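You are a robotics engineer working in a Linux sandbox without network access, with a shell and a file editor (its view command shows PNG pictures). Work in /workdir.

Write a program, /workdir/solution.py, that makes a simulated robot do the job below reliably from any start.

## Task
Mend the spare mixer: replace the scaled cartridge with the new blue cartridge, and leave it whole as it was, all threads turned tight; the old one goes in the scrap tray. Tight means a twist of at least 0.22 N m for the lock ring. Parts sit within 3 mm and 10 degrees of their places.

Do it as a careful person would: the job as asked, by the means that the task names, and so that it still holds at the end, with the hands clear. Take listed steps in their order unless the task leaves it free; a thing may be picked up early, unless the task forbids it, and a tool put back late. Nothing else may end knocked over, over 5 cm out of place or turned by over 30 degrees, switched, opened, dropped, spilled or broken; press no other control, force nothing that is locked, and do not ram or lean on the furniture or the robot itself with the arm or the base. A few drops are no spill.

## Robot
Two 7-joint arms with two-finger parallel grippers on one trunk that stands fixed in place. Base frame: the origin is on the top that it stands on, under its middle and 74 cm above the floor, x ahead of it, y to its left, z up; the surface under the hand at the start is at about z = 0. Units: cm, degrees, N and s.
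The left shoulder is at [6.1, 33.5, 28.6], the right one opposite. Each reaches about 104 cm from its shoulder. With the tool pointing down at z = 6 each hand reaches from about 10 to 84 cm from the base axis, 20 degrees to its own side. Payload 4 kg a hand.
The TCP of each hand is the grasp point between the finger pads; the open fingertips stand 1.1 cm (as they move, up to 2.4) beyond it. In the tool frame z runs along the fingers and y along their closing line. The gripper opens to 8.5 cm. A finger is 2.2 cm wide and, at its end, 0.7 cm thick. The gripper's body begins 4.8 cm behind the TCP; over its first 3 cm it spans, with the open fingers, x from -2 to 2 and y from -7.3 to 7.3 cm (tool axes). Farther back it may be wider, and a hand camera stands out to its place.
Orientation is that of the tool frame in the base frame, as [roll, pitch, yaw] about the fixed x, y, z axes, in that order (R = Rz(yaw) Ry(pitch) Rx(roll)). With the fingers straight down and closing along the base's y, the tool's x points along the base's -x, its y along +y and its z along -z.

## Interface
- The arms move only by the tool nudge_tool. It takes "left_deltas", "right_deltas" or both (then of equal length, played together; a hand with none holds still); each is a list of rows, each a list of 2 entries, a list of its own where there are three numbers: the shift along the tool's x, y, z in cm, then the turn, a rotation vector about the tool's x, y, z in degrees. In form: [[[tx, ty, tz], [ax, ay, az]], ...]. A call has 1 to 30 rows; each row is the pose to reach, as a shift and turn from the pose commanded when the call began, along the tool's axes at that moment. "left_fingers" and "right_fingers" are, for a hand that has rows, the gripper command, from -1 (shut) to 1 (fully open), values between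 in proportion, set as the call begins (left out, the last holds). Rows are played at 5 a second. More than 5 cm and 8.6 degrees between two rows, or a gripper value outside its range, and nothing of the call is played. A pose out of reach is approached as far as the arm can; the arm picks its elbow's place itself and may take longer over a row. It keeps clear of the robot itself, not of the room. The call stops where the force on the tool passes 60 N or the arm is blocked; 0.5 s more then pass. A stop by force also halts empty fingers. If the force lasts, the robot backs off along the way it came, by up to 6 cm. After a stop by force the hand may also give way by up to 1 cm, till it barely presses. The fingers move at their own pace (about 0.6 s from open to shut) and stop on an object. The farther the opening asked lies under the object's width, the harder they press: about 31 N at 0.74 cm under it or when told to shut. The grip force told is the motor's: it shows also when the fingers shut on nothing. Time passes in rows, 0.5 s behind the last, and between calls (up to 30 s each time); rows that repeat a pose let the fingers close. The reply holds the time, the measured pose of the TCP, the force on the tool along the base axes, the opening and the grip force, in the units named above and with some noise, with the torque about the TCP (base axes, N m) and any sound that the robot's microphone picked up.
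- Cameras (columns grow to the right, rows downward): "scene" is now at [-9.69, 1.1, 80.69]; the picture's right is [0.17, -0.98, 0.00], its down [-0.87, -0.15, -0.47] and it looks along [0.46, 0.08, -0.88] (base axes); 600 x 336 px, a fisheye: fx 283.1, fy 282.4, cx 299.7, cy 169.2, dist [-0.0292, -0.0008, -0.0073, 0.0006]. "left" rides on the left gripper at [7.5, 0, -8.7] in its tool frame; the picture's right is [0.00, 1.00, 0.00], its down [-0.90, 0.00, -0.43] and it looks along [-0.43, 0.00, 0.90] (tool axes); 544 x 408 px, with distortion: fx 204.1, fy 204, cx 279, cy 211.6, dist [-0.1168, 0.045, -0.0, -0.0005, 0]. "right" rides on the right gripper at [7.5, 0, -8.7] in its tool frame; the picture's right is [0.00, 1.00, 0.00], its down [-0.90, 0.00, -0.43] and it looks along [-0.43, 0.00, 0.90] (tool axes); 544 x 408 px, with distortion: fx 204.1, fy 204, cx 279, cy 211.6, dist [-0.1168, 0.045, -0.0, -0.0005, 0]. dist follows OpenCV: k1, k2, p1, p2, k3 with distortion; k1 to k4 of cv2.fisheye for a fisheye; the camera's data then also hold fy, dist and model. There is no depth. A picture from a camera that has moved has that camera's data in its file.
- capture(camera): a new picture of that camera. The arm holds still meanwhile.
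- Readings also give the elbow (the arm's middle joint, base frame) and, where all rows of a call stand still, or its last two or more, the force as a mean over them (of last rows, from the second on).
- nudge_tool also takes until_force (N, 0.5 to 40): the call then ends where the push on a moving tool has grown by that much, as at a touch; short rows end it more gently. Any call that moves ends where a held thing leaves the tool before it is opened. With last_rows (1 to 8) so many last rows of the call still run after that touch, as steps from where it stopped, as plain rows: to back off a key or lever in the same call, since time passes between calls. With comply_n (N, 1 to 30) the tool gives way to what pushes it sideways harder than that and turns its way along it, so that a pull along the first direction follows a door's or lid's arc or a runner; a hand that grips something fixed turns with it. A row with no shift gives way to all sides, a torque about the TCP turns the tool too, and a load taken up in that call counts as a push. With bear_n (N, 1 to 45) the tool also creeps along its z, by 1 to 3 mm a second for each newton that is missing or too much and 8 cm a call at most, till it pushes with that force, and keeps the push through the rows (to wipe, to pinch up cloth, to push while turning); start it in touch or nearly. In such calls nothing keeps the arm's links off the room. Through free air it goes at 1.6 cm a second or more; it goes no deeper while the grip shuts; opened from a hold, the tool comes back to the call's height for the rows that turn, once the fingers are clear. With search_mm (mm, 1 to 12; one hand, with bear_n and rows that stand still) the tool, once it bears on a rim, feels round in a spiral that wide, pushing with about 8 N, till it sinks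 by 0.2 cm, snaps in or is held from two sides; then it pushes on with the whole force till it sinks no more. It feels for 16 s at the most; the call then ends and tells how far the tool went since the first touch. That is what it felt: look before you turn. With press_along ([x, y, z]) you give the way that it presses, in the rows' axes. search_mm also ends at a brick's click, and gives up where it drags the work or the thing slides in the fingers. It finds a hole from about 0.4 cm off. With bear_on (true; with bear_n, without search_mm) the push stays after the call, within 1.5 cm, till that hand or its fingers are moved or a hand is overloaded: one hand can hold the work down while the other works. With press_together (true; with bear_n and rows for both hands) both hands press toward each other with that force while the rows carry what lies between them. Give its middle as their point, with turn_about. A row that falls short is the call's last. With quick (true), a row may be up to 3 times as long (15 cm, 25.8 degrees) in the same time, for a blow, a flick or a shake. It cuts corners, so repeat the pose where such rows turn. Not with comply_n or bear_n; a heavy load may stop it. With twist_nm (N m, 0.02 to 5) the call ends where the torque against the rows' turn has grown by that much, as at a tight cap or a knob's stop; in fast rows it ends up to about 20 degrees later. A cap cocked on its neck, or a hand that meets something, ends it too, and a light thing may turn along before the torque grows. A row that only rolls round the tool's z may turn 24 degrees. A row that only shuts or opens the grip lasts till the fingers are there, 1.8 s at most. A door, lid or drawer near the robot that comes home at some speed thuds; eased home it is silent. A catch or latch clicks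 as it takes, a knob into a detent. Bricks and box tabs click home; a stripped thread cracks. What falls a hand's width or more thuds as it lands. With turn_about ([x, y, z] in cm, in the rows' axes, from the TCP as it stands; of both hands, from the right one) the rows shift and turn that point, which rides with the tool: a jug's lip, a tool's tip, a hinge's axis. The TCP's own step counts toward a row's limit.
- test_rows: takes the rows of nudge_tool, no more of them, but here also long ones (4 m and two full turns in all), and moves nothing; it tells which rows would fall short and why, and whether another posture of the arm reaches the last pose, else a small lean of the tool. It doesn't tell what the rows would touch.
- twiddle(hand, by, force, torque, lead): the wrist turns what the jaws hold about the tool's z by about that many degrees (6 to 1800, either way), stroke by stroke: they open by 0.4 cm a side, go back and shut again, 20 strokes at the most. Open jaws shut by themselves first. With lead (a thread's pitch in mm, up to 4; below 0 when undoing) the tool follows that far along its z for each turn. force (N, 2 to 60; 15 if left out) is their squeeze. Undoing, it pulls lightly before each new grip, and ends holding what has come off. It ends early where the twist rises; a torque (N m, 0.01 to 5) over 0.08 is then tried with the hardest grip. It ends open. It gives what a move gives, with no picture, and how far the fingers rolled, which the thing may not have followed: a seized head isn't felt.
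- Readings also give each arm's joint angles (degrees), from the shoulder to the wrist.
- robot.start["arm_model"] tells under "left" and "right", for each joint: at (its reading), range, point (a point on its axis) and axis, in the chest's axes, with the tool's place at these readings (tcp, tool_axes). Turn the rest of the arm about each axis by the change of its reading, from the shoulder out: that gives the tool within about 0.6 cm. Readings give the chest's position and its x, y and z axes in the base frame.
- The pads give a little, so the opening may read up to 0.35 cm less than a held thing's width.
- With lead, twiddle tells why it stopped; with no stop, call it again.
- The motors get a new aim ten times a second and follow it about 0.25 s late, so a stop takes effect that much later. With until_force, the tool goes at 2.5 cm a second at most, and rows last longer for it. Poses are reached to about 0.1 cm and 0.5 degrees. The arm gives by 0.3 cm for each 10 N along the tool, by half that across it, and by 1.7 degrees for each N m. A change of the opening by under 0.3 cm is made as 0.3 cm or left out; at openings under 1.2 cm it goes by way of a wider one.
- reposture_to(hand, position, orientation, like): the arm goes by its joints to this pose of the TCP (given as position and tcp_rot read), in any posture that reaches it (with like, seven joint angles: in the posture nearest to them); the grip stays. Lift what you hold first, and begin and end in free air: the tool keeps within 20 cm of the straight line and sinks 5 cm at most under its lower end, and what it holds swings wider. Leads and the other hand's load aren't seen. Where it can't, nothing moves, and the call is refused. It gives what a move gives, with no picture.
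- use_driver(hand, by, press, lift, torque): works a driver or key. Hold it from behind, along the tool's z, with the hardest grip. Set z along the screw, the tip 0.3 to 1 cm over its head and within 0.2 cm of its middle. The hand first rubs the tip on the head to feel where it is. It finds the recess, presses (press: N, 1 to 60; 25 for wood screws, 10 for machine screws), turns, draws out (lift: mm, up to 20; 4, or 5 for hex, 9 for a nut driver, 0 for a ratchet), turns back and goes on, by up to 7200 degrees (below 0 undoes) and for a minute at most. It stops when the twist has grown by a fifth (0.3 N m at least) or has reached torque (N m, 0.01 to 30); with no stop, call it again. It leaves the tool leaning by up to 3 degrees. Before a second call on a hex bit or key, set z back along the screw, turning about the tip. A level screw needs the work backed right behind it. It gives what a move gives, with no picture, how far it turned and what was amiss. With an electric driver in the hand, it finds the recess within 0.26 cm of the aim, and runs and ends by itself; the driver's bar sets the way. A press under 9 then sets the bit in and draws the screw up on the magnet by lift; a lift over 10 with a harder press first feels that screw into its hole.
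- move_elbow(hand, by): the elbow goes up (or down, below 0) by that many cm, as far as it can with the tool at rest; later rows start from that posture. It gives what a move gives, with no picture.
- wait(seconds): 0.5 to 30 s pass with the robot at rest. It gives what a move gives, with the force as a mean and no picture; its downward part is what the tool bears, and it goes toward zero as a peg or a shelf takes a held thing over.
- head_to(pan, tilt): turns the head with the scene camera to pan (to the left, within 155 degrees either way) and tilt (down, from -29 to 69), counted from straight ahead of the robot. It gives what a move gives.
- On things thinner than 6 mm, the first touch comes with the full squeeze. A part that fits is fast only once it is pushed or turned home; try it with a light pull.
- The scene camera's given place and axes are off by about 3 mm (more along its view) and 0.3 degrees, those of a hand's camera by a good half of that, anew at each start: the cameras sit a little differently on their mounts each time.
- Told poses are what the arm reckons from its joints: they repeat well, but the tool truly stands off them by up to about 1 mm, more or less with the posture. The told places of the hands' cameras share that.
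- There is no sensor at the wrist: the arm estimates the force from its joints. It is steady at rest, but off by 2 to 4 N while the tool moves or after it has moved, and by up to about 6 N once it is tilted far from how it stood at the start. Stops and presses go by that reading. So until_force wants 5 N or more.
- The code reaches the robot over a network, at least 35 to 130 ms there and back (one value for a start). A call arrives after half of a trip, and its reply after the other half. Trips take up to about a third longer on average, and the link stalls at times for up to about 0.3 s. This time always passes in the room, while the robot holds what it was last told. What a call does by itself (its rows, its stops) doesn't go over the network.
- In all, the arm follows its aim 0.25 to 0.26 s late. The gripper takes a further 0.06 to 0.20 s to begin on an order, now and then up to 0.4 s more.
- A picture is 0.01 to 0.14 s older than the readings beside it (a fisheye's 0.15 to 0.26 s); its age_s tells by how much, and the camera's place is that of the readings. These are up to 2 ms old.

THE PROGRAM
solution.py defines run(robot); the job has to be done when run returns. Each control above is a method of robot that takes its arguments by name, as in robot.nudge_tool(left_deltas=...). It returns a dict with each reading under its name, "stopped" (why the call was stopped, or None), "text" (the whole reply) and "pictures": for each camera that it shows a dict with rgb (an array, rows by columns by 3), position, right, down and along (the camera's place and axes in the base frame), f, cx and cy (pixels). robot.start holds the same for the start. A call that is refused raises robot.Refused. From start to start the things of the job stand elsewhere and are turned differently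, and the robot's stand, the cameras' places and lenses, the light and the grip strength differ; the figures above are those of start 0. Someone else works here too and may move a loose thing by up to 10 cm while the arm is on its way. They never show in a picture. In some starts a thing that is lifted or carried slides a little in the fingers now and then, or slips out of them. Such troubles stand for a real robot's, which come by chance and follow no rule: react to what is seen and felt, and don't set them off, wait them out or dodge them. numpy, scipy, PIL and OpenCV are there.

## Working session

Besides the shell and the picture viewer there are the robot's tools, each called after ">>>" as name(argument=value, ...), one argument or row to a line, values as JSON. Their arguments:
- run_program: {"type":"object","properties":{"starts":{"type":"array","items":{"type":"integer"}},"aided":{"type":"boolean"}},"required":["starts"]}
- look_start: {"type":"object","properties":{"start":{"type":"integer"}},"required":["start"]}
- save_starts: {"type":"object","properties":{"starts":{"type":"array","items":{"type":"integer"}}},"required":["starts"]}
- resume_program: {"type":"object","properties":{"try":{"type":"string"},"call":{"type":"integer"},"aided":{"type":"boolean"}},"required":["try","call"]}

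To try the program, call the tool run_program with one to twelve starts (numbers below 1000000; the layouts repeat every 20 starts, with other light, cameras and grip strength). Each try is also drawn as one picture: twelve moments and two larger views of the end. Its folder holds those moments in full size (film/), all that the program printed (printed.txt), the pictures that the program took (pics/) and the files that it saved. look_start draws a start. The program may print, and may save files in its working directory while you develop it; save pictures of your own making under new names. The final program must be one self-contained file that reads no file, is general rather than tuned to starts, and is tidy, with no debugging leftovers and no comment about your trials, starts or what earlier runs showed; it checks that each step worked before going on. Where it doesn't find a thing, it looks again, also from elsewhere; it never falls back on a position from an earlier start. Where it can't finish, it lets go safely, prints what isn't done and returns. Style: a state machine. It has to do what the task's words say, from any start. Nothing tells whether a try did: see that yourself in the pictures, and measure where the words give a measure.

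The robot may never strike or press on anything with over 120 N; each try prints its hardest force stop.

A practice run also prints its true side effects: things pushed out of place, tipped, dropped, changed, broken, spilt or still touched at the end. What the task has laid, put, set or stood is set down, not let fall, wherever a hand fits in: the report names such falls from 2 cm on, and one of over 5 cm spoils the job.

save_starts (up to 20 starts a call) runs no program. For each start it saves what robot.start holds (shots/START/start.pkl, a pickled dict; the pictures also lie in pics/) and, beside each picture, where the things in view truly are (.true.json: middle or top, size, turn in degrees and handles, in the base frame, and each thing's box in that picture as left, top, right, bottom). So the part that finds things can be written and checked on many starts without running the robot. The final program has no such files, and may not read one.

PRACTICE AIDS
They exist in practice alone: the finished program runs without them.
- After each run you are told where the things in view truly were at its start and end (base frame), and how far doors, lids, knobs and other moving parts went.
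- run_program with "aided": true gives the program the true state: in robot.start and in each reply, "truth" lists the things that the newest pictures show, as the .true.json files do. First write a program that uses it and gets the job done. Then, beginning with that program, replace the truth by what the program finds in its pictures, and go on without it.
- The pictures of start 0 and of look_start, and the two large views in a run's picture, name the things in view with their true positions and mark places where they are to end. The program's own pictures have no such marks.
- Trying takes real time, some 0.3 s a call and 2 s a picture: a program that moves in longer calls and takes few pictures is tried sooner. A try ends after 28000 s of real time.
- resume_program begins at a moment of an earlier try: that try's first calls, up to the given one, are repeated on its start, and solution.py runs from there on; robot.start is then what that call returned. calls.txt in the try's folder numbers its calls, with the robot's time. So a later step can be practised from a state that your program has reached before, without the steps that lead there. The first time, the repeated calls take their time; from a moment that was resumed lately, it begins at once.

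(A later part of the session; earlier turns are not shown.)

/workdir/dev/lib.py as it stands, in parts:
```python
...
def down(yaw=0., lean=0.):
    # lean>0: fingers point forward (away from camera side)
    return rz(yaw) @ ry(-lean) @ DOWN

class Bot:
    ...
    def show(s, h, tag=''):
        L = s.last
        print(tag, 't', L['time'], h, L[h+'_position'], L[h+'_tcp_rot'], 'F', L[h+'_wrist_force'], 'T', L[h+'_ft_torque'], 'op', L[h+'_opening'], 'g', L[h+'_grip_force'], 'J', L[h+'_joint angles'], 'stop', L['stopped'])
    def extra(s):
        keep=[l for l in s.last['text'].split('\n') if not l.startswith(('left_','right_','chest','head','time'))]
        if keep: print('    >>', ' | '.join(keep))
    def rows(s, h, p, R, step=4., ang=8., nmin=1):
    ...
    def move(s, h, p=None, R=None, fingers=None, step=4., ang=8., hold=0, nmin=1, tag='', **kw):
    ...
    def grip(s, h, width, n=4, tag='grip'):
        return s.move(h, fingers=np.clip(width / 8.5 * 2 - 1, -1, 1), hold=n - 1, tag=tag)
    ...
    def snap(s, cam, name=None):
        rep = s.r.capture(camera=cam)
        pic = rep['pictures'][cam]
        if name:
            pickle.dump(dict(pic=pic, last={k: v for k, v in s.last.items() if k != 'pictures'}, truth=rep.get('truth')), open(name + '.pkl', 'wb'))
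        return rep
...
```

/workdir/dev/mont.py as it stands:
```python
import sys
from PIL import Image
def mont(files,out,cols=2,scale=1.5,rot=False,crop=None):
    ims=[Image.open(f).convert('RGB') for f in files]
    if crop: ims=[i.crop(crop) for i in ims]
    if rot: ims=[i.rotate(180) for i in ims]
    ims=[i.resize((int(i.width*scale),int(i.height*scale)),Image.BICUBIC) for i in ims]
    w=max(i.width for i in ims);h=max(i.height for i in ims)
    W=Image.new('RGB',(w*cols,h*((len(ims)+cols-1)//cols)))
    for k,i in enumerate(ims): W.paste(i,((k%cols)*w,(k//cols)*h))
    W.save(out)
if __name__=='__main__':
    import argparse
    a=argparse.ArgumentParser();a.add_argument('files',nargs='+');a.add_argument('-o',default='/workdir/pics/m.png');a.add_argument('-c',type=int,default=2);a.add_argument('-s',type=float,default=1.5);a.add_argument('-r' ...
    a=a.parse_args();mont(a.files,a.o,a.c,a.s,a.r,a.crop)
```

View /workdir/pics/leaf.png

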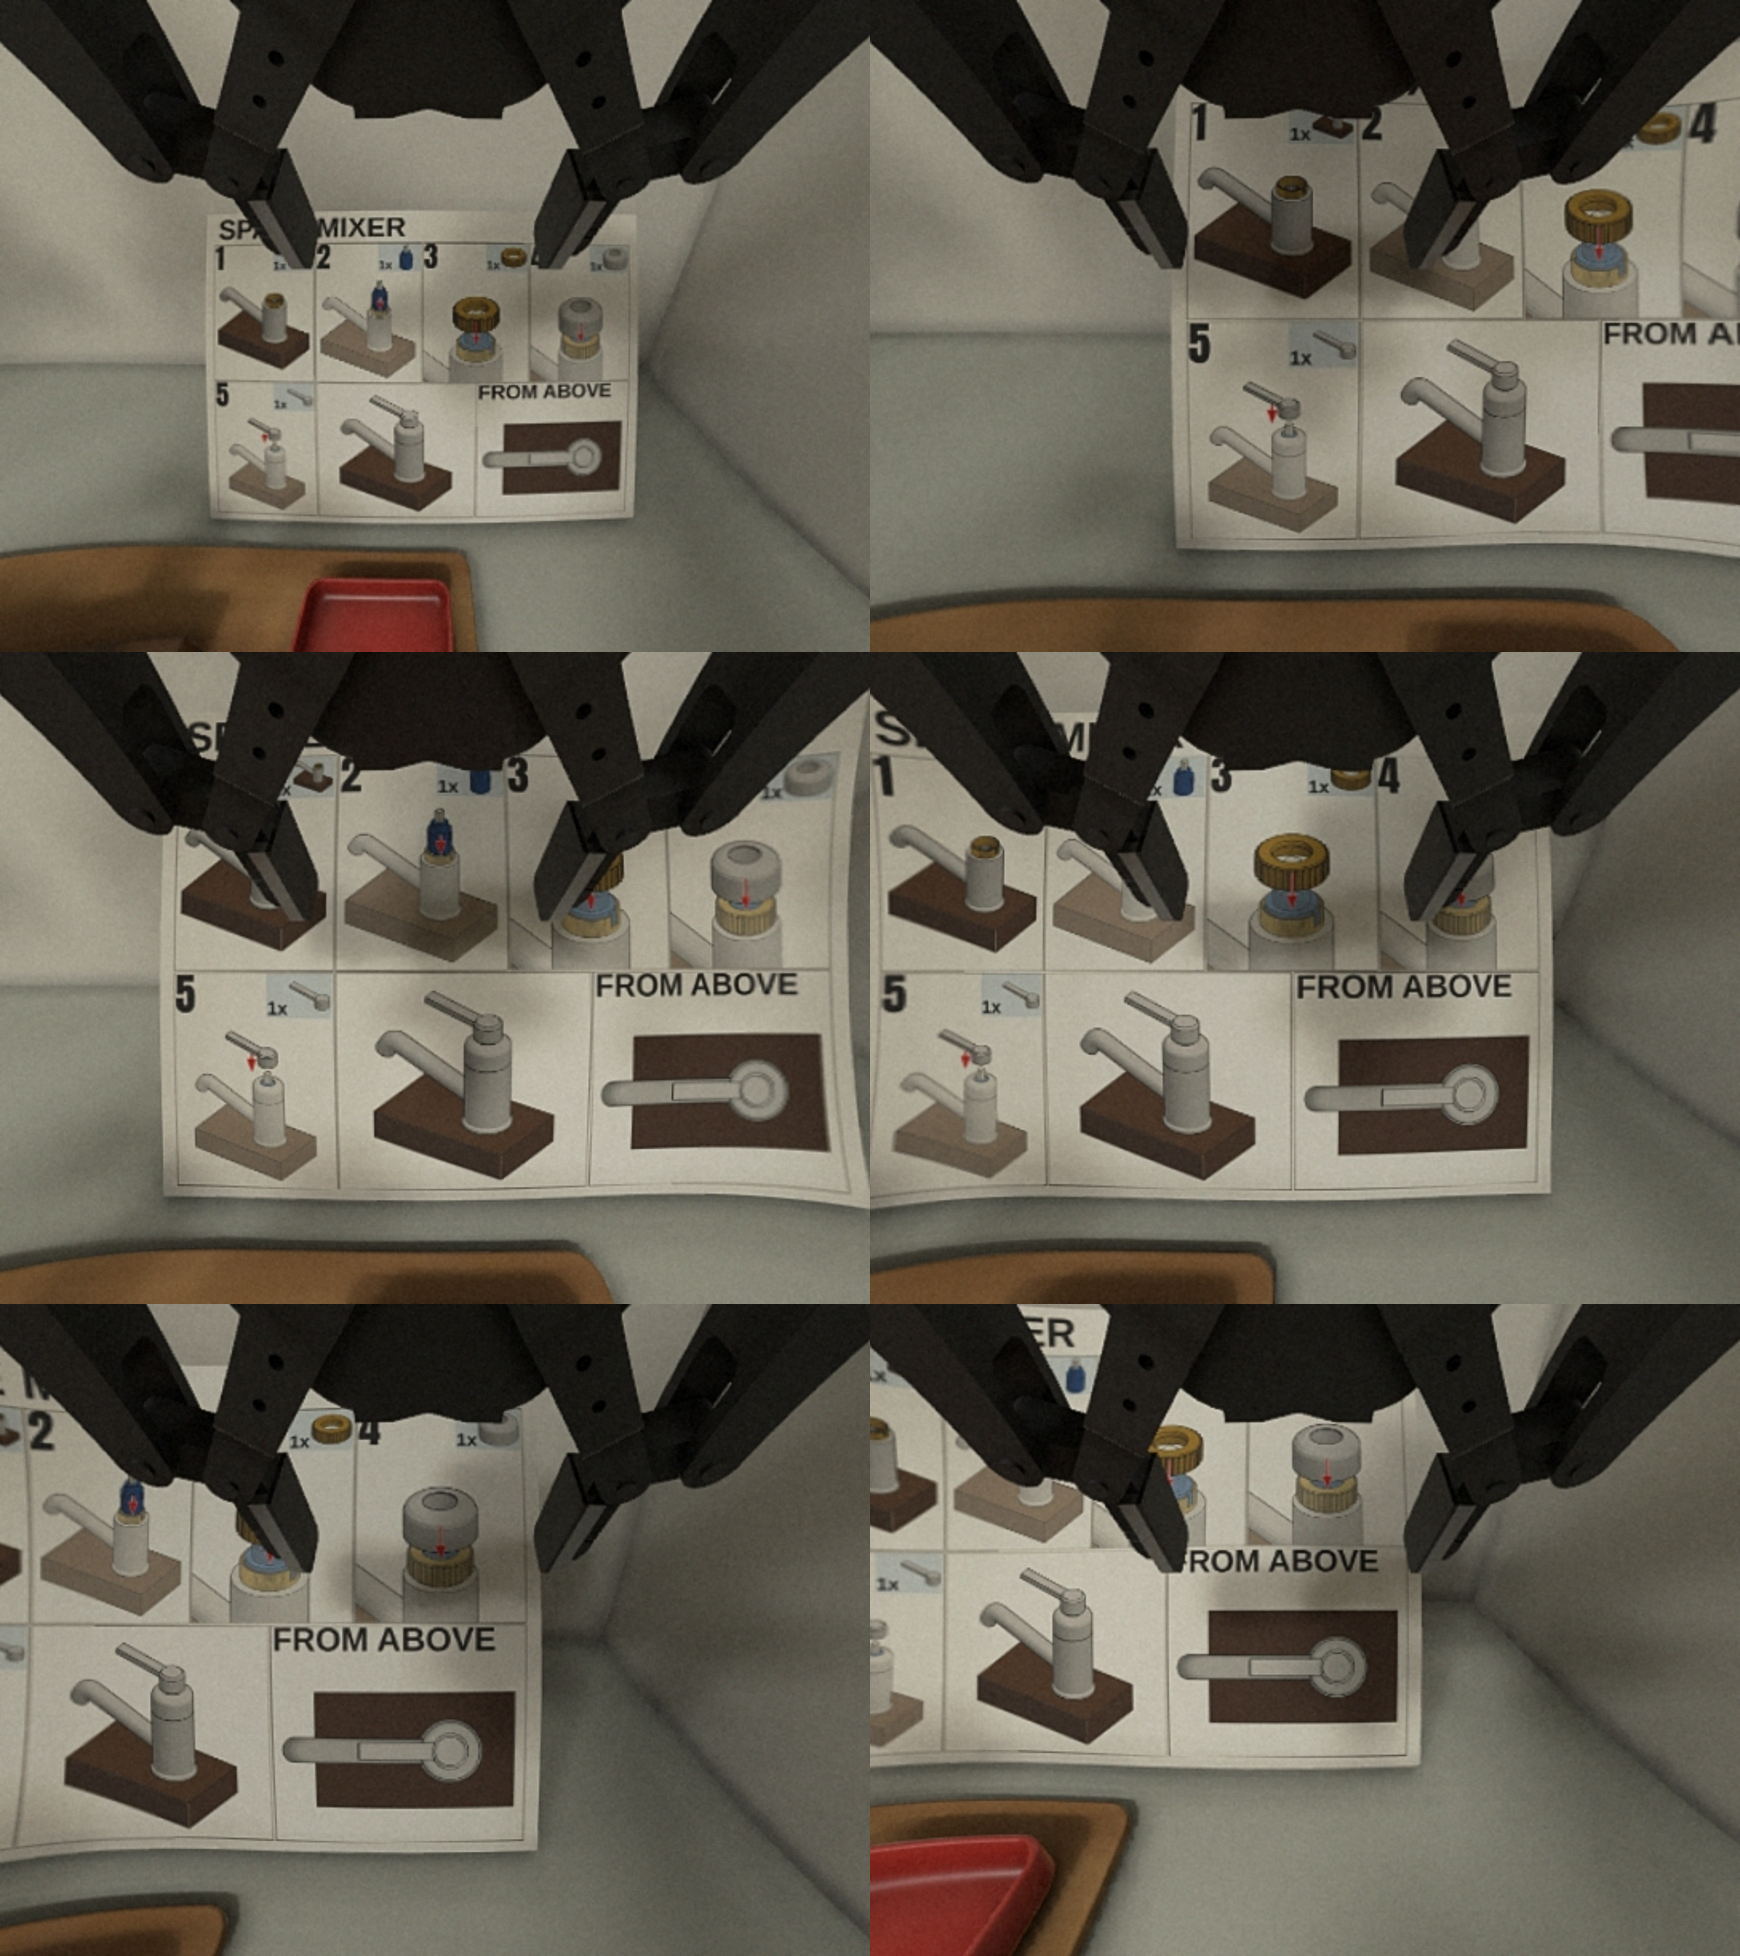

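View /workdir/pics/mix.png

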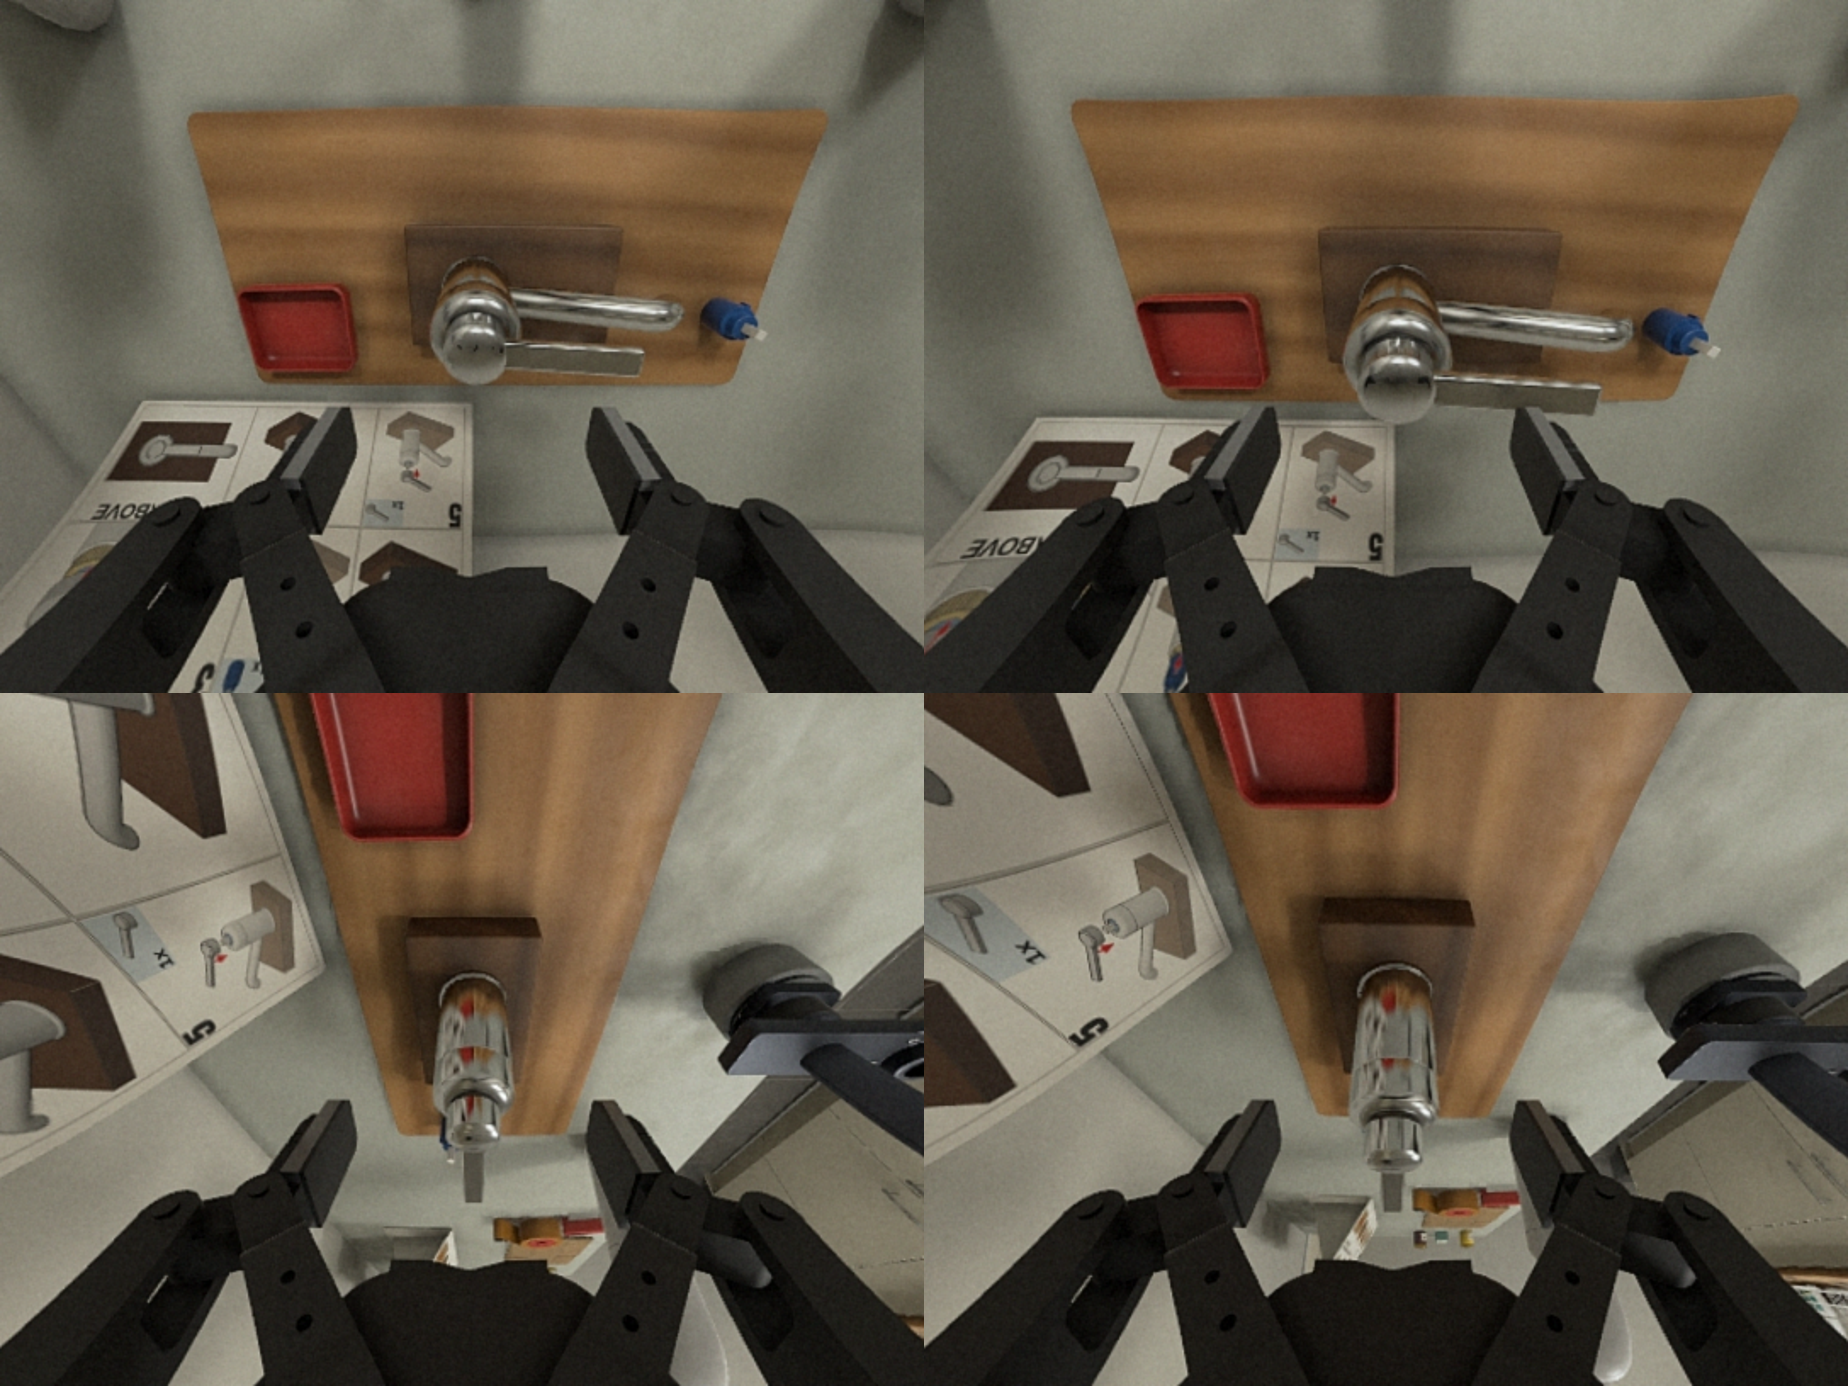

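View /workdir/pics/cart.png

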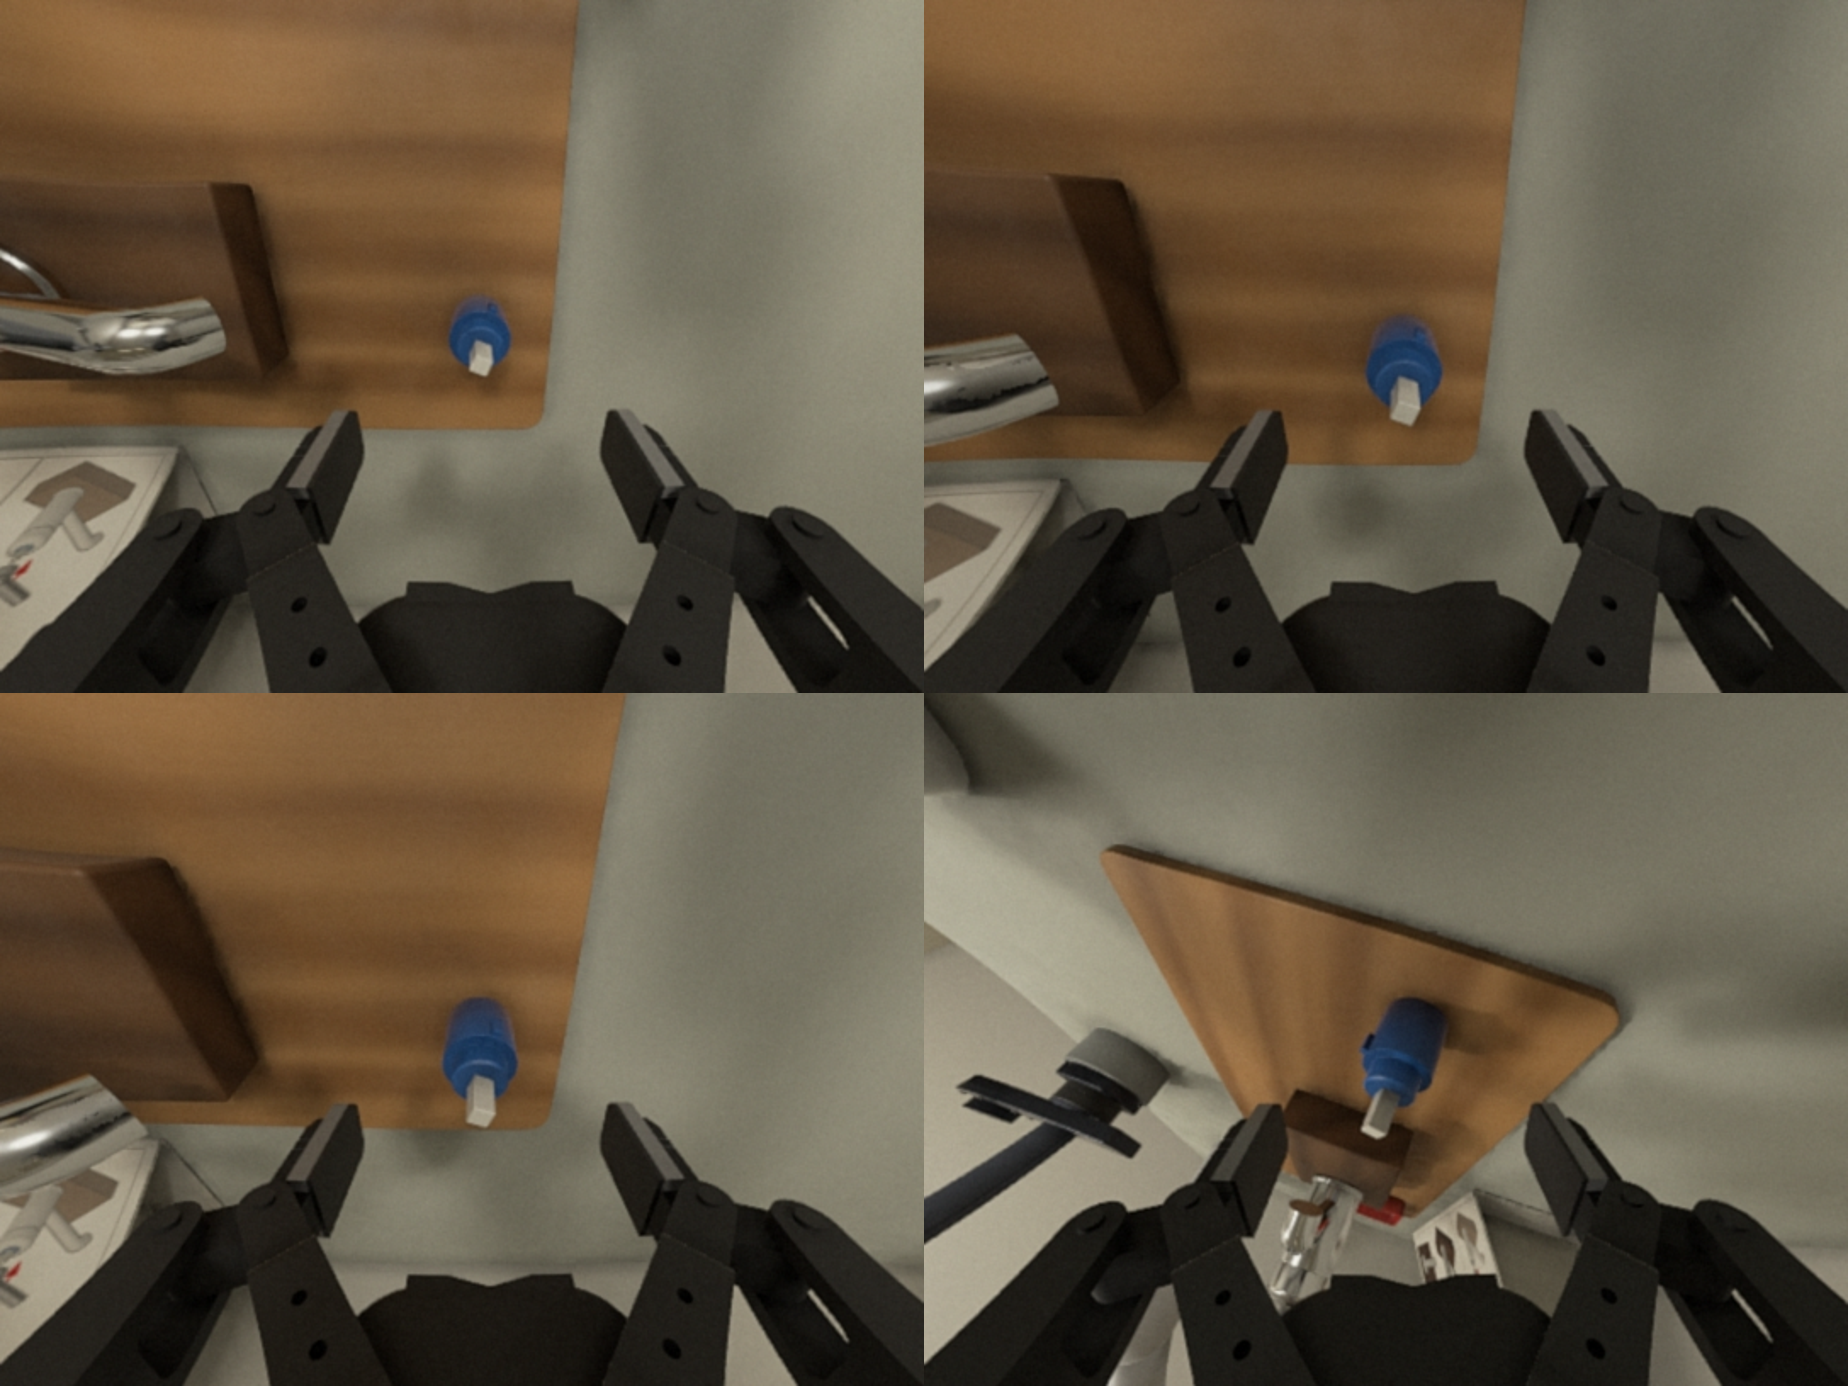

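```bash
cd /workdir; cat > dev/kin.py <<'EOF'
import numpy as np, pickle
from scipy.spatial.transform import Rotation as Rot
from scipy.optimize import least_squares
def fk(m,q,chest=np.array([0,0,28.59])):
    R=np.eye(3);t=np.zeros(3);pts=[]
    for a,p,ax,qq in zip(m['at'],m['point'],m['axis'],q):
        p=np.array(p);ax=np.array(ax)/np.linalg.norm(ax)
        pts.append(R@p+t+chest)
        r=Rot.from_rotvec(ax*np.radians(qq-a)).as_matrix()
        t=R@(p-r@p)+t;R=R@r
    return R@np.array(m['tcp'])+t+chest,R@np.array(m['tool_axes']).T,pts
def ik(m,p,R,q0,w=None):
    lo,hi=np.array(m['range']).T
    def f(q):
        P,RR,pts=fk(m,q)
        return np.r_[P-p,Rot.from_matrix(RR@R.T).as_rotvec()*30,0.02*q[2],0.02*q[4]]
    s=least_squares(f,np.clip(q0,lo+1,hi-1),bounds=(lo,hi));return s.x,np.abs(s.fun[:6]).max()
if __name__=='__main__':
    from lib import *
    np.set_printoptions(precision=1,suppress=True)
    M=pickle.load(open('/workdir/shots/0/start.pkl','rb'))['arm_model']
    for q in ([-31.3, 66.2, -116.2, 128.3, 62.0, 67.4, 166.1],[-61.7, 33.3, -79.0, 145.1, 110.1, 37.3, 74.6]):
        P,R,pts=fk(M['right'],q);print(P,pts[3],pts[4],pts[5])
    for p in ([30,-1.5,18],[30,8.5,14],[35,-6.5,14],[39.6,-24.5,5],[25,16,5],[27,34,5],[20,10,3],[20,20,3],[20,0,3],[20,-10,3],[45,20,2],[30,45,2]):
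        q,e=ik(M['left'],np.array(p),down(90),np.array([20,20,0,100,0,60,60.]));print(p,q,round(e,2),fk(M['left'],q)[2][3])
EOF
cd dev; python3 kin.py; cd ..
cat > dev/e2.py <<'EOF'
def run(robot):
    b = Bot(robot)
    h='left'
    b.move('right',[36,-32,33],down())
    c=np.array([30.1,-1.5])
    b.move(h,[*c,30],down(90)); b.snap(h)
    b.move(h,[*c,19.6],fingers=0.4,step=2,hold=1); b.snap(h)
    b.grip(h,0); b.snap(h)
    for k in range(8):
        b.move(h,b.cmd[h][0]+[0,0,0.25],hold=2)
        print([ (t['name'],t.get('centre'),t.get('tilt')) for t in b.last.get('truth',[]) if t['name'] in('mixer handle','spare mixer','dome cover')])
    b.move(h,[*c,26],step=1,hold=2); r=b.snap(h); print(r['truth']); b.snap('scene')
EOF
cat dev/lib.py dev/e2.py > solution.py
```

```text
[30.  -9.6 21.2] [ 37.9 -54.1  46.1] [ 32.6 -34.1  48. ] [ 30.1 -23.8  48.7]
[ 43.6 -34.6  15.7] [ 15.8 -53.4  64.1] [ 22.4 -40.7  48.9] [ 25.8 -34.6  41. ]
[30, -1.5, 18] [ 55.   23.1  -0.  102.6  -0.   54.3  35. ] 0.0 [15.9 19.8 67.3]
[30, 8.5, 14] [ 45.4  18.6  -0.  119.8  -0.   41.6  44.6] 0.0 [15.8 23.8 68.5]
[35, -6.5, 14] [53.6 34.1 -0.  91.9 -0.  54.  36.4] 0.0 [20.4 14.3 63.4]
[39.6, -24.5, 5] [59.6 62.9 -0.  49.1 -0.  68.  30.4] 0.0 [25.4  1.  47.8]
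[25, 16, 5] [ 41.5  25.6  -0.  140.9  -0.   13.4  48.5] 0.0 [20.  21.3 66.5]
[27, 34, 5] [-10.7  24.2  -9.6 145.   16.7  13.4  75.5] 0.94 [22.8 36.7 67. ]
[20, 10, 3] [ 58.4  30.4  -0.  139.3  -0.   10.3  31.6] 0.0 [17.6 15.1 64.9]
[20, 20, 3] [ 30.4  29.3 -15.7 145.   34.9  12.9  11.1] 1.61 [23.9 23.1 65.4]
[20, 0, 3] [ 66.8  34.9  -0.  123.1  -0.   22.   23.2] 0.0 [16.  11.1 63.1]
[20, -10, 3] [ 71.8  41.4  -0.  105.   -0.   33.6  18.2] 0.0 [15.2  6.7 60.1]
[45, 20, 2] [ 18.2  39.7  -0.  113.4  -0.   27.   71.8] 0.0 [31.7 25.1 61. ]
[30, 45, 2] [-26.9  32.5  -0.  139.8  -0.    7.8 116.9] 0.0 [25.9 43.7 64.1]
```

>>> run_program(
  starts=[0],
  aided=true,
)

```text
start 0: the program ran to its end; ended at 21 s after 18 calls; force stops 0; side effects: mixer lever is still touched; picture: runs/003_start0/film.png
truly, at the start (base frame, cm): blue cartridge middle [33.1, 24.2, 4.4], turned 158.0 degrees; dome cover middle [30.1, -1.5, 15.3], turned -90.0 degrees; mixer handle middle [30.1, 1.9, 18.5], turned -90.0 degrees; mixer scrap top [34.6, -19.5, 1.4], turned -90.0 degrees; mixer leaflet middle [54.4, -22.8, 13.3], turned -90.0 degrees; scrap tray middle [34.6, -19.5, 2.3], turned -90.0 degrees; spare mixer middle [30.1, 3.4, 8.1], turned -90.0 degrees; mixer parts board middle [28.6, 1.0, 0.5], turned -90.0 degrees
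truly, at the end (base frame, cm): blue cartridge middle [33.1, 24.2, 4.4], turned 158.0 degrees; dome cover middle [30.1, -1.5, 15.3], turned -90.0 degrees; mixer handle middle [30.1, 1.9, 24.9], turned -90.0 degrees; scaled cartridge middle [30.1, -1.6, 15.2], turned -90.0 degrees; mixer scrap top [34.6, -19.5, 1.4], turned -90.0 degrees; spare mixer middle [30.1, 3.4, 8.1], turned -90.0 degrees; mixer parts board middle [28.6, 1.0, 0.5], turned -90.0 degrees; scrap tray middle [34.6, -19.5, 2.3], turned -90.0 degrees; mixer leaflet middle [54.4, -22.8, 13.3], turned -90.0 degrees
.1, 3.4, 8.1], 0)]
move t 16.9 left [30.06, -1.52, 21.13] [179.8, 0.0, -90.1] F [1.5, 0.6, -0.8] T [-0.14, 0.09, -0.2] op 3.4 g 31.0 J [41.8, 22.1, -17.9, 98.8, 7.4, 60.3, 28.0] stop None
    >> left joints allow a turn about the tool's z of: [200.0, -270.0]
[('dome cover', [30.1, -1.5, 15.3], 0), ('mixer handle', [30.1, 1.9, 20.0], 0), ('spare mixer', [30.1, 3.4, 8.1], 0)]
move t 18.1 left [30.06, -1.54, 21.37] [179.8, 0.0, -90.1] F [1.0, -1.2, -1.5] T [0.15, 0.08, -0.23] op 3.4 g 30.7 J [41.8, 22.0, -17.9, 98.6, 7.3, 60.7, 28.0] stop None
    >> left joints allow a turn about the tool's z of: [200.0, -270.0]
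[('dome cover', [30.1, -1.5, 15.3], 0), ('mixer handle', [30.1, 1.9, 20.3], 0), ('spare mixer', [30.1, 3.4, 8.1], 0)]
move t 19.3 left [30.06, -1.54, 21.65] [179.8, 0.0, -90.1] F [-0.6, 0.2, -1.9] T [-0.1, -0.04, -0.17] op 3.4 g 31.2 J [41.8, 21.8, -17.9, 98.3, 7.3, 61.1, 28.1] stop None
    >> left joints allow a turn about the tool's z of: [200.0, -270.0]
[('dome cover', [30.1, -1.5, 15.3], 0), ('mixer handle', [30.1, 1.8, 20.5], 0), ('spare mixer', [30.1, 3.4, 8.1], 0)]
move t 21.3 left [30.09, -1.5, 26.02] [179.8, 0.0, -90.1] F [1.4, 1.4, -0.8] T [-0.33, 0.19, -0.16] op 3.4 g 30.7 J [41.2, 19.1, -18.5, 93.3, 6.2, 68.7, 29.1] stop None
    >> left joints allow a turn about the tool's z of: [200.0, -220.0]
[{'name': 'blue cartridge', 'centre': [33.1, 24.2, 4.4], 'size': [3.8, 3.5, 6.8], 'yaw': 158.0, 'tilt': 0, 'foot_top_z': [1.0, 7.8]}, {'name': 'dome cover', 'centre': [30.1, -1.5, 15.3], 'size': [5.5, 5.5, 2.9], 'yaw': -90.0, 'tilt': 0, 'foot_top_z': [13.8, 16.7]}, {'name': 'mixer handle', 'centre': [30.1, 1.9, 24.9], 'size': [10.2, 3.4, 2.9], 'yaw': -90.0, 'tilt': 0, 'foot_top_z': [23.4, 26.4]}, {'name': 'scaled cartridge', 'centre': [30.1, -1.6, 15.2], 'size': [3.8, 3.5, 6.8], 'yaw': -90.0, 'tilt': 0, 'foot_top_z': [11.8, 18.6]}, {'name': 'mixer scrap', 'top': [34.6, -19.5, 1.4], 'size': [10.4, 8.4], 'yaw': -90.0}, {'name': 'spare mixer', 'centre': [30.1, 3.4, 8.1], 'size': [21.7, 11.0, 14.2], 'yaw': -90.0, 'tilt': 0, 'foot_top_z': [1.0, 15.2]}, {'name': 'mixer parts board', 'centre': [28.6, 1.0, 0.5], 'size': [56.0, 27.0, 1.0], 'yaw': -90.0, 'tilt': 0, 'foot_top_z': [0.0, 1.0]}, {'name': 'scrap tray', 'centre': [34.6, -19.5, 2.3], 'size': [11.0, 9.0, 2.5], 'yaw': -90.0, 'tilt': 0, 'foot_top_z': [1.0, 3.5]}, {'name': 'mixer leaflet', 'centre': [54.4, -22.8, 13.3],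 'size': [42.0, 19.3, 26.5], 'yaw': -90.0, 'tilt': 0, 'foot_top_z': [0.0, 26.5]}]
```

```bash
cd /workdir; R=runs/003_start0; grep -v '>> left joints allow a turn about the tool.s z of: [^|]*$' $R/printed.txt | cut -c1-200 | head -18; ls $R/pics/*.png; python3 dev/mont.py $R/pics/003_left.png $R/pics/005_left.png $R/pics/007_left.png $R/pics/017_left.png -s 1.5 --crop 100,100,460,330
```

```text
move t 2.9 right [36.0, -31.98, 33.01] [180.0, 0.1, -180.0] F [2.8, 0.6, 1.4] T [-0.02, 0.36, 0.03] op 8.52 g 0.0 J [-78.4, 4.6, -83.5, 101.8, 4.7, 77.7, 174.0] stop None
    >> right joints allow a turn about the tool's z of: [350.0, -70.0]
move t 5.9 left [30.05, -1.52, 29.99] [179.7, 0.1, -90.0] F [0.9, 1.0, 1.5] T [-0.15, 0.25, 0.1] op 8.52 g 0.1 J [41.6, 17.4, -18.0, 88.0, 5.3, 75.7, 29.8] stop None
move t 7.9 left [30.06, -1.49, 19.6] [179.7, 0.0, -90.1] F [1.9, 1.3, 1.9] T [-0.24, 0.25, 0.19] op 5.92 g 0.1 J [42.1, 23.3, -17.6, 100.4, 7.9, 57.8, 27.6] stop None
grip t 9.7 left [30.06, -1.49, 19.6] [179.8, 0.0, -90.1] F [1.1, 1.5, 1.2] T [-0.22, 0.07, 0.11] op 3.4 g 30.9 J [42.0, 23.2, -17.6, 100.4, 7.9, 57.7, 27.6] stop None
    >> left joints allow a turn about the tool's z of: [210.0, -280.0] | heard: pop
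move t 11.0 left [30.08, -1.53, 19.83] [179.8, 0.0, -90.1] F [1.1, 1.3, 1.1] T [-0.27, 0.17, -0.06] op 3.4 g 30.3 J [42.0, 23.1, -17.6, 100.1, 7.8, 58.1, 27.7] stop None
[('dome cover', [30.1, -1.5, 15.3], 0), ('mixer handle', [30.1, 1.9, 18.7], 0), ('spare mixer', [30.1, 3.4, 8.1], 0)]
move t 12.2 left [30.06, -1.54, 20.1] [179.7, 0.0, -90.1] F [0.7, 1.4, -0.6] T [-0.19, 0.19, -0.05] op 3.4 g 30.5 J [42.0, 22.9, -17.7, 99.9, 7.7, 58.6, 27.7] stop None
[('dome cover', [30.1, -1.5, 15.3], 0), ('mixer handle', [30.1, 1.9, 19.0], 0), ('spare mixer', [30.1, 3.4, 8.1], 0)]
move t 13.4 left [30.06, -1.53, 20.41] [179.8, 0.0, -90.1] F [0.8, -0.1, -1.8] T [-0.03, 0.2, -0.16] op 3.4 g 30.9 J [41.9, 22.6, -17.7, 99.6, 7.6, 59.0, 27.8] stop None
[('dome cover', [30.1, -1.5, 15.3], 0), ('mixer handle', [30.1, 1.9, 19.3], 0), ('spare mixer', [30.1, 3.4, 8.1], 0)]
move t 14.6 left [30.07, -1.56, 20.62] [179.8, 0.0, -90.1] F [-0.6, 0.4, -0.4] T [-0.21, 0.0, -0.17] op 3.4 g 30.5 J [41.9, 22.5, -17.8, 99.3, 7.6, 59.4, 27.8] stop None
[('dome cover', [30.1, -1.5, 15.3], 0), ('mixer handle', [30.1, 1.8, 19.5], 0), ('spare mixer', [30.1, 3.4, 8.1], 0)]
move t 15.8 left [30.05, -1.54, 20.87] [179.8, 0.0, -90.1] F [0.6, 0.5, -1.2] T [-0.18, 0.09, -0.11] op 3.4 g 30.9 J [41.9, 22.3, -17.8, 99.1, 7.5, 59.8, 27.9] stop None
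[('dome cover', [30.1, -1.5, 15.3], 0), ('mixer handle', [30.1, 1.9, 19.7], 0), ('spare mixer', [30.1, 3.4, 8.1], 0)]
move t 16.9 left [30.06, -1.52, 21.13] [179.8, 0.0, -90.1] F [1.5, 0.6, -0.8] T [-0.14, 0.09, -0.2] op 3.4 g 31.0 J [41.8, 22.1, -17.9, 98.8, 7.4, 60.3, 28.0] stop None
[('dome cover', [30.1, -1.5, 15.3], 0), ('mixer handle', [30.1, 1.9, 20.0], 0), ('spare mixer', [30.1, 3.4, 8.1], 0)]
runs/003_start0/pics/000_left.png
runs/003_start0/pics/000_right.png
runs/003_start0/pics/000_scene.png
runs/003_start0/pics/004_left.png
runs/003_start0/pics/006_left.png
runs/003_start0/pics/008_left.png
runs/003_start0/pics/020_left.png
runs/003_start0/pics/021_scene.pngTraceback (most recent call last):
  File "/workdir/dev/mont.py", line 15, in <module>
    a=a.parse_args();mont(a.files,a.o,a.c,a.s,a.r,a.crop)
                     ~~~~^^^^^^^^^^^^^^^^^^^^^^^^^^^^^^^^
  File "/workdir/dev/mont.py", line 4, in mont
    ims=[Image.open(f).convert('RGB') for f in files]
         ~~~~~~~~~~^^^
    fp = builtins.open(filename, "rb")
FileNotFoundError: [Errno 2] No such file or directory: 'runs/003_start0/pics/003_left.png'
```

View /workdir/pics/m.png

```text
The path /workdir/pics/m.png does not exist. Please provide a valid path.
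```

```bash
cd /workdir; R=runs/003_start0; python3 dev/mont.py $R/pics/004_left.png $R/pics/006_left.png $R/pics/008_left.png $R/pics/020_left.png -s 1.7 --crop 130,120,460,330
```

```text
(no output)
```

View /workdir/pics/m.png

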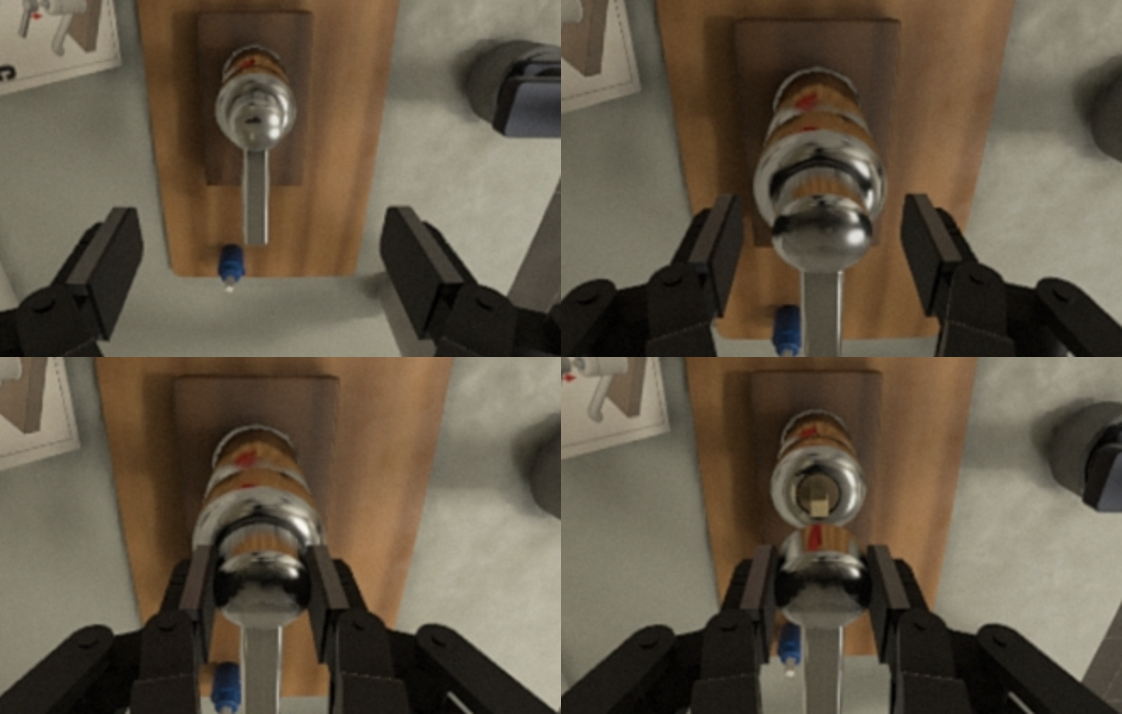

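```bash
cd /workdir; python3 - <<'EOF'
s=open('dev/lib.py').read()
s=s.replace("""        if keep: print('    >>', ' | '.join(keep))""","""        keep=[l for l in keep if 'joints allow' not in l]
        if keep: print('    >>', ' | '.join(keep))""")
s=s.replace("""'J', L[h+'_joint angles'], 'stop', L['stopped'])""","""'J7', L[h+'_joint angles'][6], L['stopped'] or '')""")
s+='''
def tr(b,*names,rep=None):
    rep=rep or b.last
    print('      T',[(t['name'],t.get('centre'),t.get('yaw'),t.get('tilt'),t.get('foot_top_z')) for t in rep.get('truth',[]) if any(n in t['name'] for n in names)])
'''
open('dev/lib.py','w').write(s)
EOF
cat > dev/e3.py <<'EOF'
def run(robot):
    b = Bot(robot)
    h='left'
    c=np.array([30.1,-1.5])
    b.move(h,[19,-12,26],down(90))
    b.move(h,[19,-12,5])
    b.move(h,[19,-12,3],step=0.3,until_force=6); tr(b,'handle')
    b.grip(h,5.5); tr(b,'handle')
    b.move(h,[19,-12,12]); r=b.snap(h); tr(b,'handle',rep=r)
    b.move(h,[19,-12,26])
    b.move(h,[*c,24]); b.snap(h)
    b.move(h,[*c,16.3],fingers=0.8,step=2,hold=1); b.snap(h)
    b.grip(h,0); b.snap(h); tr(b,'dome','spare')
    for k in range(2):
        b.move(h,b.cmd[h][0]+[0,0,0.2],hold=2); tr(b,'dome','spare')
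    b.move(h,[*c,16.3],hold=2)
    for k in range(12):
        b.move(h,R=down(90+15*(k+1)),hold=2); tr(b,'dome','spare')
    b.snap(h)
EOF
cat dev/lib.py dev/e3.py > solution.py; tail -3 runs/003_start0/calls.txt
```

```text
16 21.3 s nudge_tool
17 21.3 s capture
18 21.4 s capture
```

>>> resume_program(
  try="003_start0",
  call=16,
  aided=true,
)

```text
start 0: the program ran to its end; ended at 56 s after 29 calls; force stops 0; side effects: mixer dome is still touched; picture: runs/004_start0/film.png
truly, at the start (base frame, cm): blue cartridge middle [33.1, 24.2, 4.4], turned 158.0 degrees; dome cover middle [30.1, -1.5, 15.3], turned -90.0 degrees; mixer handle middle [30.1, 1.9, 18.5], turned -90.0 degrees; mixer scrap top [34.6, -19.5, 1.4], turned -90.0 degrees; mixer leaflet middle [54.4, -22.8, 13.3], turned -90.0 degrees; scrap tray middle [34.6, -19.5, 2.3], turned -90.0 degrees; spare mixer middle [30.1, 3.4, 8.1], turned -90.0 degrees; mixer parts board middle [28.6, 1.0, 0.5], turned -90.0 degrees
truly, at the end (base frame, cm): blue cartridge middle [33.1, 24.2, 4.4], turned 158.0 degrees; lock ring middle [30.1, -1.5, 14.9], turned -90.0 degrees; dome cover middle [30.1, -1.5, 15.4], turned 90.0 degrees; mixer handle middle [19.1, -8.7, 2.5], turned -90.0 degrees; scaled cartridge middle [30.1, -1.6, 15.2], turned -90.0 degrees; mixer scrap top [34.6, -19.5, 1.4], turned -90.0 degrees; spare mixer middle [30.1, 3.4, 8.1], turned -90.0 degrees; mixer parts board middle [28.6, 1.0, 0.5], turned -90.0 degrees; scrap tray middle [34.6, -19.5, 2.3], turned -90.0 degrees; mixer leaflet middle [54.4, -22.8, 13.3], turned -90.0 degrees
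9 left [30.09, -1.47, 16.39] [-179.9, -0.1, -45.1] F [2.2, 0.5, 4.5] T [0.03, 0.36, 0.1] op 5.52 g 30.8 J7 -13.3 
      T [('dome cover', [30.1, -1.5, 15.4], -45.0, 0, [13.9, 16.8]), ('spare mixer', [30.1, 3.4, 8.1], -90.0, 0, [1.0, 15.2])]
move t 45.2 left [30.09, -1.49, 16.39] [-179.9, -0.1, -29.8] F [0.5, 1.1, 3.3] T [-0.25, -0.06, 0.0] op 5.52 g 30.6 J7 -26.8 
      T [('dome cover', [30.1, -1.5, 15.4], -30.0, 0, [13.9, 16.8]), ('spare mixer', [30.1, 3.4, 8.1], -90.0, 0, [1.0, 15.2])]
move t 46.6 left [30.1, -1.48, 16.39] [-179.9, -0.1, -14.8] F [1.7, -0.6, 2.7] T [0.14, 0.26, -0.04] op 5.52 g 30.9 J7 -39.9 
      T [('dome cover', [30.1, -1.5, 15.4], -15.0, 0, [13.9, 16.8]), ('spare mixer', [30.1, 3.4, 8.1], -90.0, 0, [1.0, 15.2])]
move t 48.0 left [30.1, -1.48, 16.39] [-179.9, -0.2, 0.0] F [0.0, 0.0, 5.8] T [-0.03, 0.1, -0.09] op 5.52 g 30.8 J7 -52.1 
      T [('dome cover', [30.1, -1.5, 15.4], 0.0, 0, [13.9, 16.8]), ('spare mixer', [30.1, 3.4, 8.1], -90.0, 0, [1.0, 15.2])]
move t 49.4 left [30.1, -1.49, 16.39] [-179.9, -0.2, 14.9] F [1.2, 0.6, 4.4] T [0.04, 0.13, 0.01] op 5.52 g 31.0 J7 -65.2 
      T [('dome cover', [30.1, -1.5, 15.4], 15.0, 0, [13.9, 16.8]), ('spare mixer', [30.1, 3.4, 8.1], -90.0, 0, [1.0, 15.2])]
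move t 50.8 left [30.1, -1.48, 16.39] [-179.9, -0.3, 29.9] F [1.9, 1.0, 5.1] T [-0.05, 0.16, -0.03] op 5.52 g 30.6 J7 -78.4 
      T [('dome cover', [30.1, -1.5, 15.4], 30.0, 0, [13.9, 16.8]), ('spare mixer', [30.1, 3.4, 8.1], -90.0, 0, [1.0, 15.2])]
move t 52.2 left [30.09, -1.47, 16.39] [180.0, -0.3, 45.0] F [2.1, 1.5, 3.5] T [-0.02, 0.09, -0.15] op 5.52 g 30.5 J7 -91.6 
      T [('dome cover', [30.1, -1.5, 15.4], 45.0, 0, [13.9, 16.8]), ('spare mixer', [30.1, 3.4, 8.1], -90.0, 0, [1.0, 15.2])]
move t 53.5 left [30.12, -1.47, 16.39] [179.8, -0.1, 60.3] F [2.4, 2.2, 3.4] T [-0.19, 0.43, 0.03] op 5.52 g 31.0 J7 -104.8 
      T [('dome cover', [30.1, -1.5, 15.4], 60.0, 0, [13.9, 16.9]), ('spare mixer', [30.1, 3.4, 8.1], -90.0, 0, [1.0, 15.2])]
move t 54.9 left [30.09, -1.46, 16.4] [179.9, -0.2, 75.0] F [1.6, 1.2, 4.8] T [-0.13, 0.15, -0.01] op 5.52 g 30.6 J7 -117.7 
      T [('dome cover', [30.1, -1.5, 15.4], 75.0, 0, [13.9, 16.8]), ('spare mixer', [30.1, 3.4, 8.1], -90.0, 0, [1.0, 15.2])]
move t 56.3 left [30.12, -1.46, 16.4] [-180.0, -0.1, 90.2] F [0.6, 1.2, 3.5] T [-0.15, 0.16, -0.12] op 5.52 g 30.6 J7 -130.6 
      T [('dome cover', [30.1, -1.5, 15.4], 90.0, 0, [13.9, 16.8]), ('spare mixer', [30.1, 3.4, 8.1], -90.0, 0, [1.0, 15.2])]
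```

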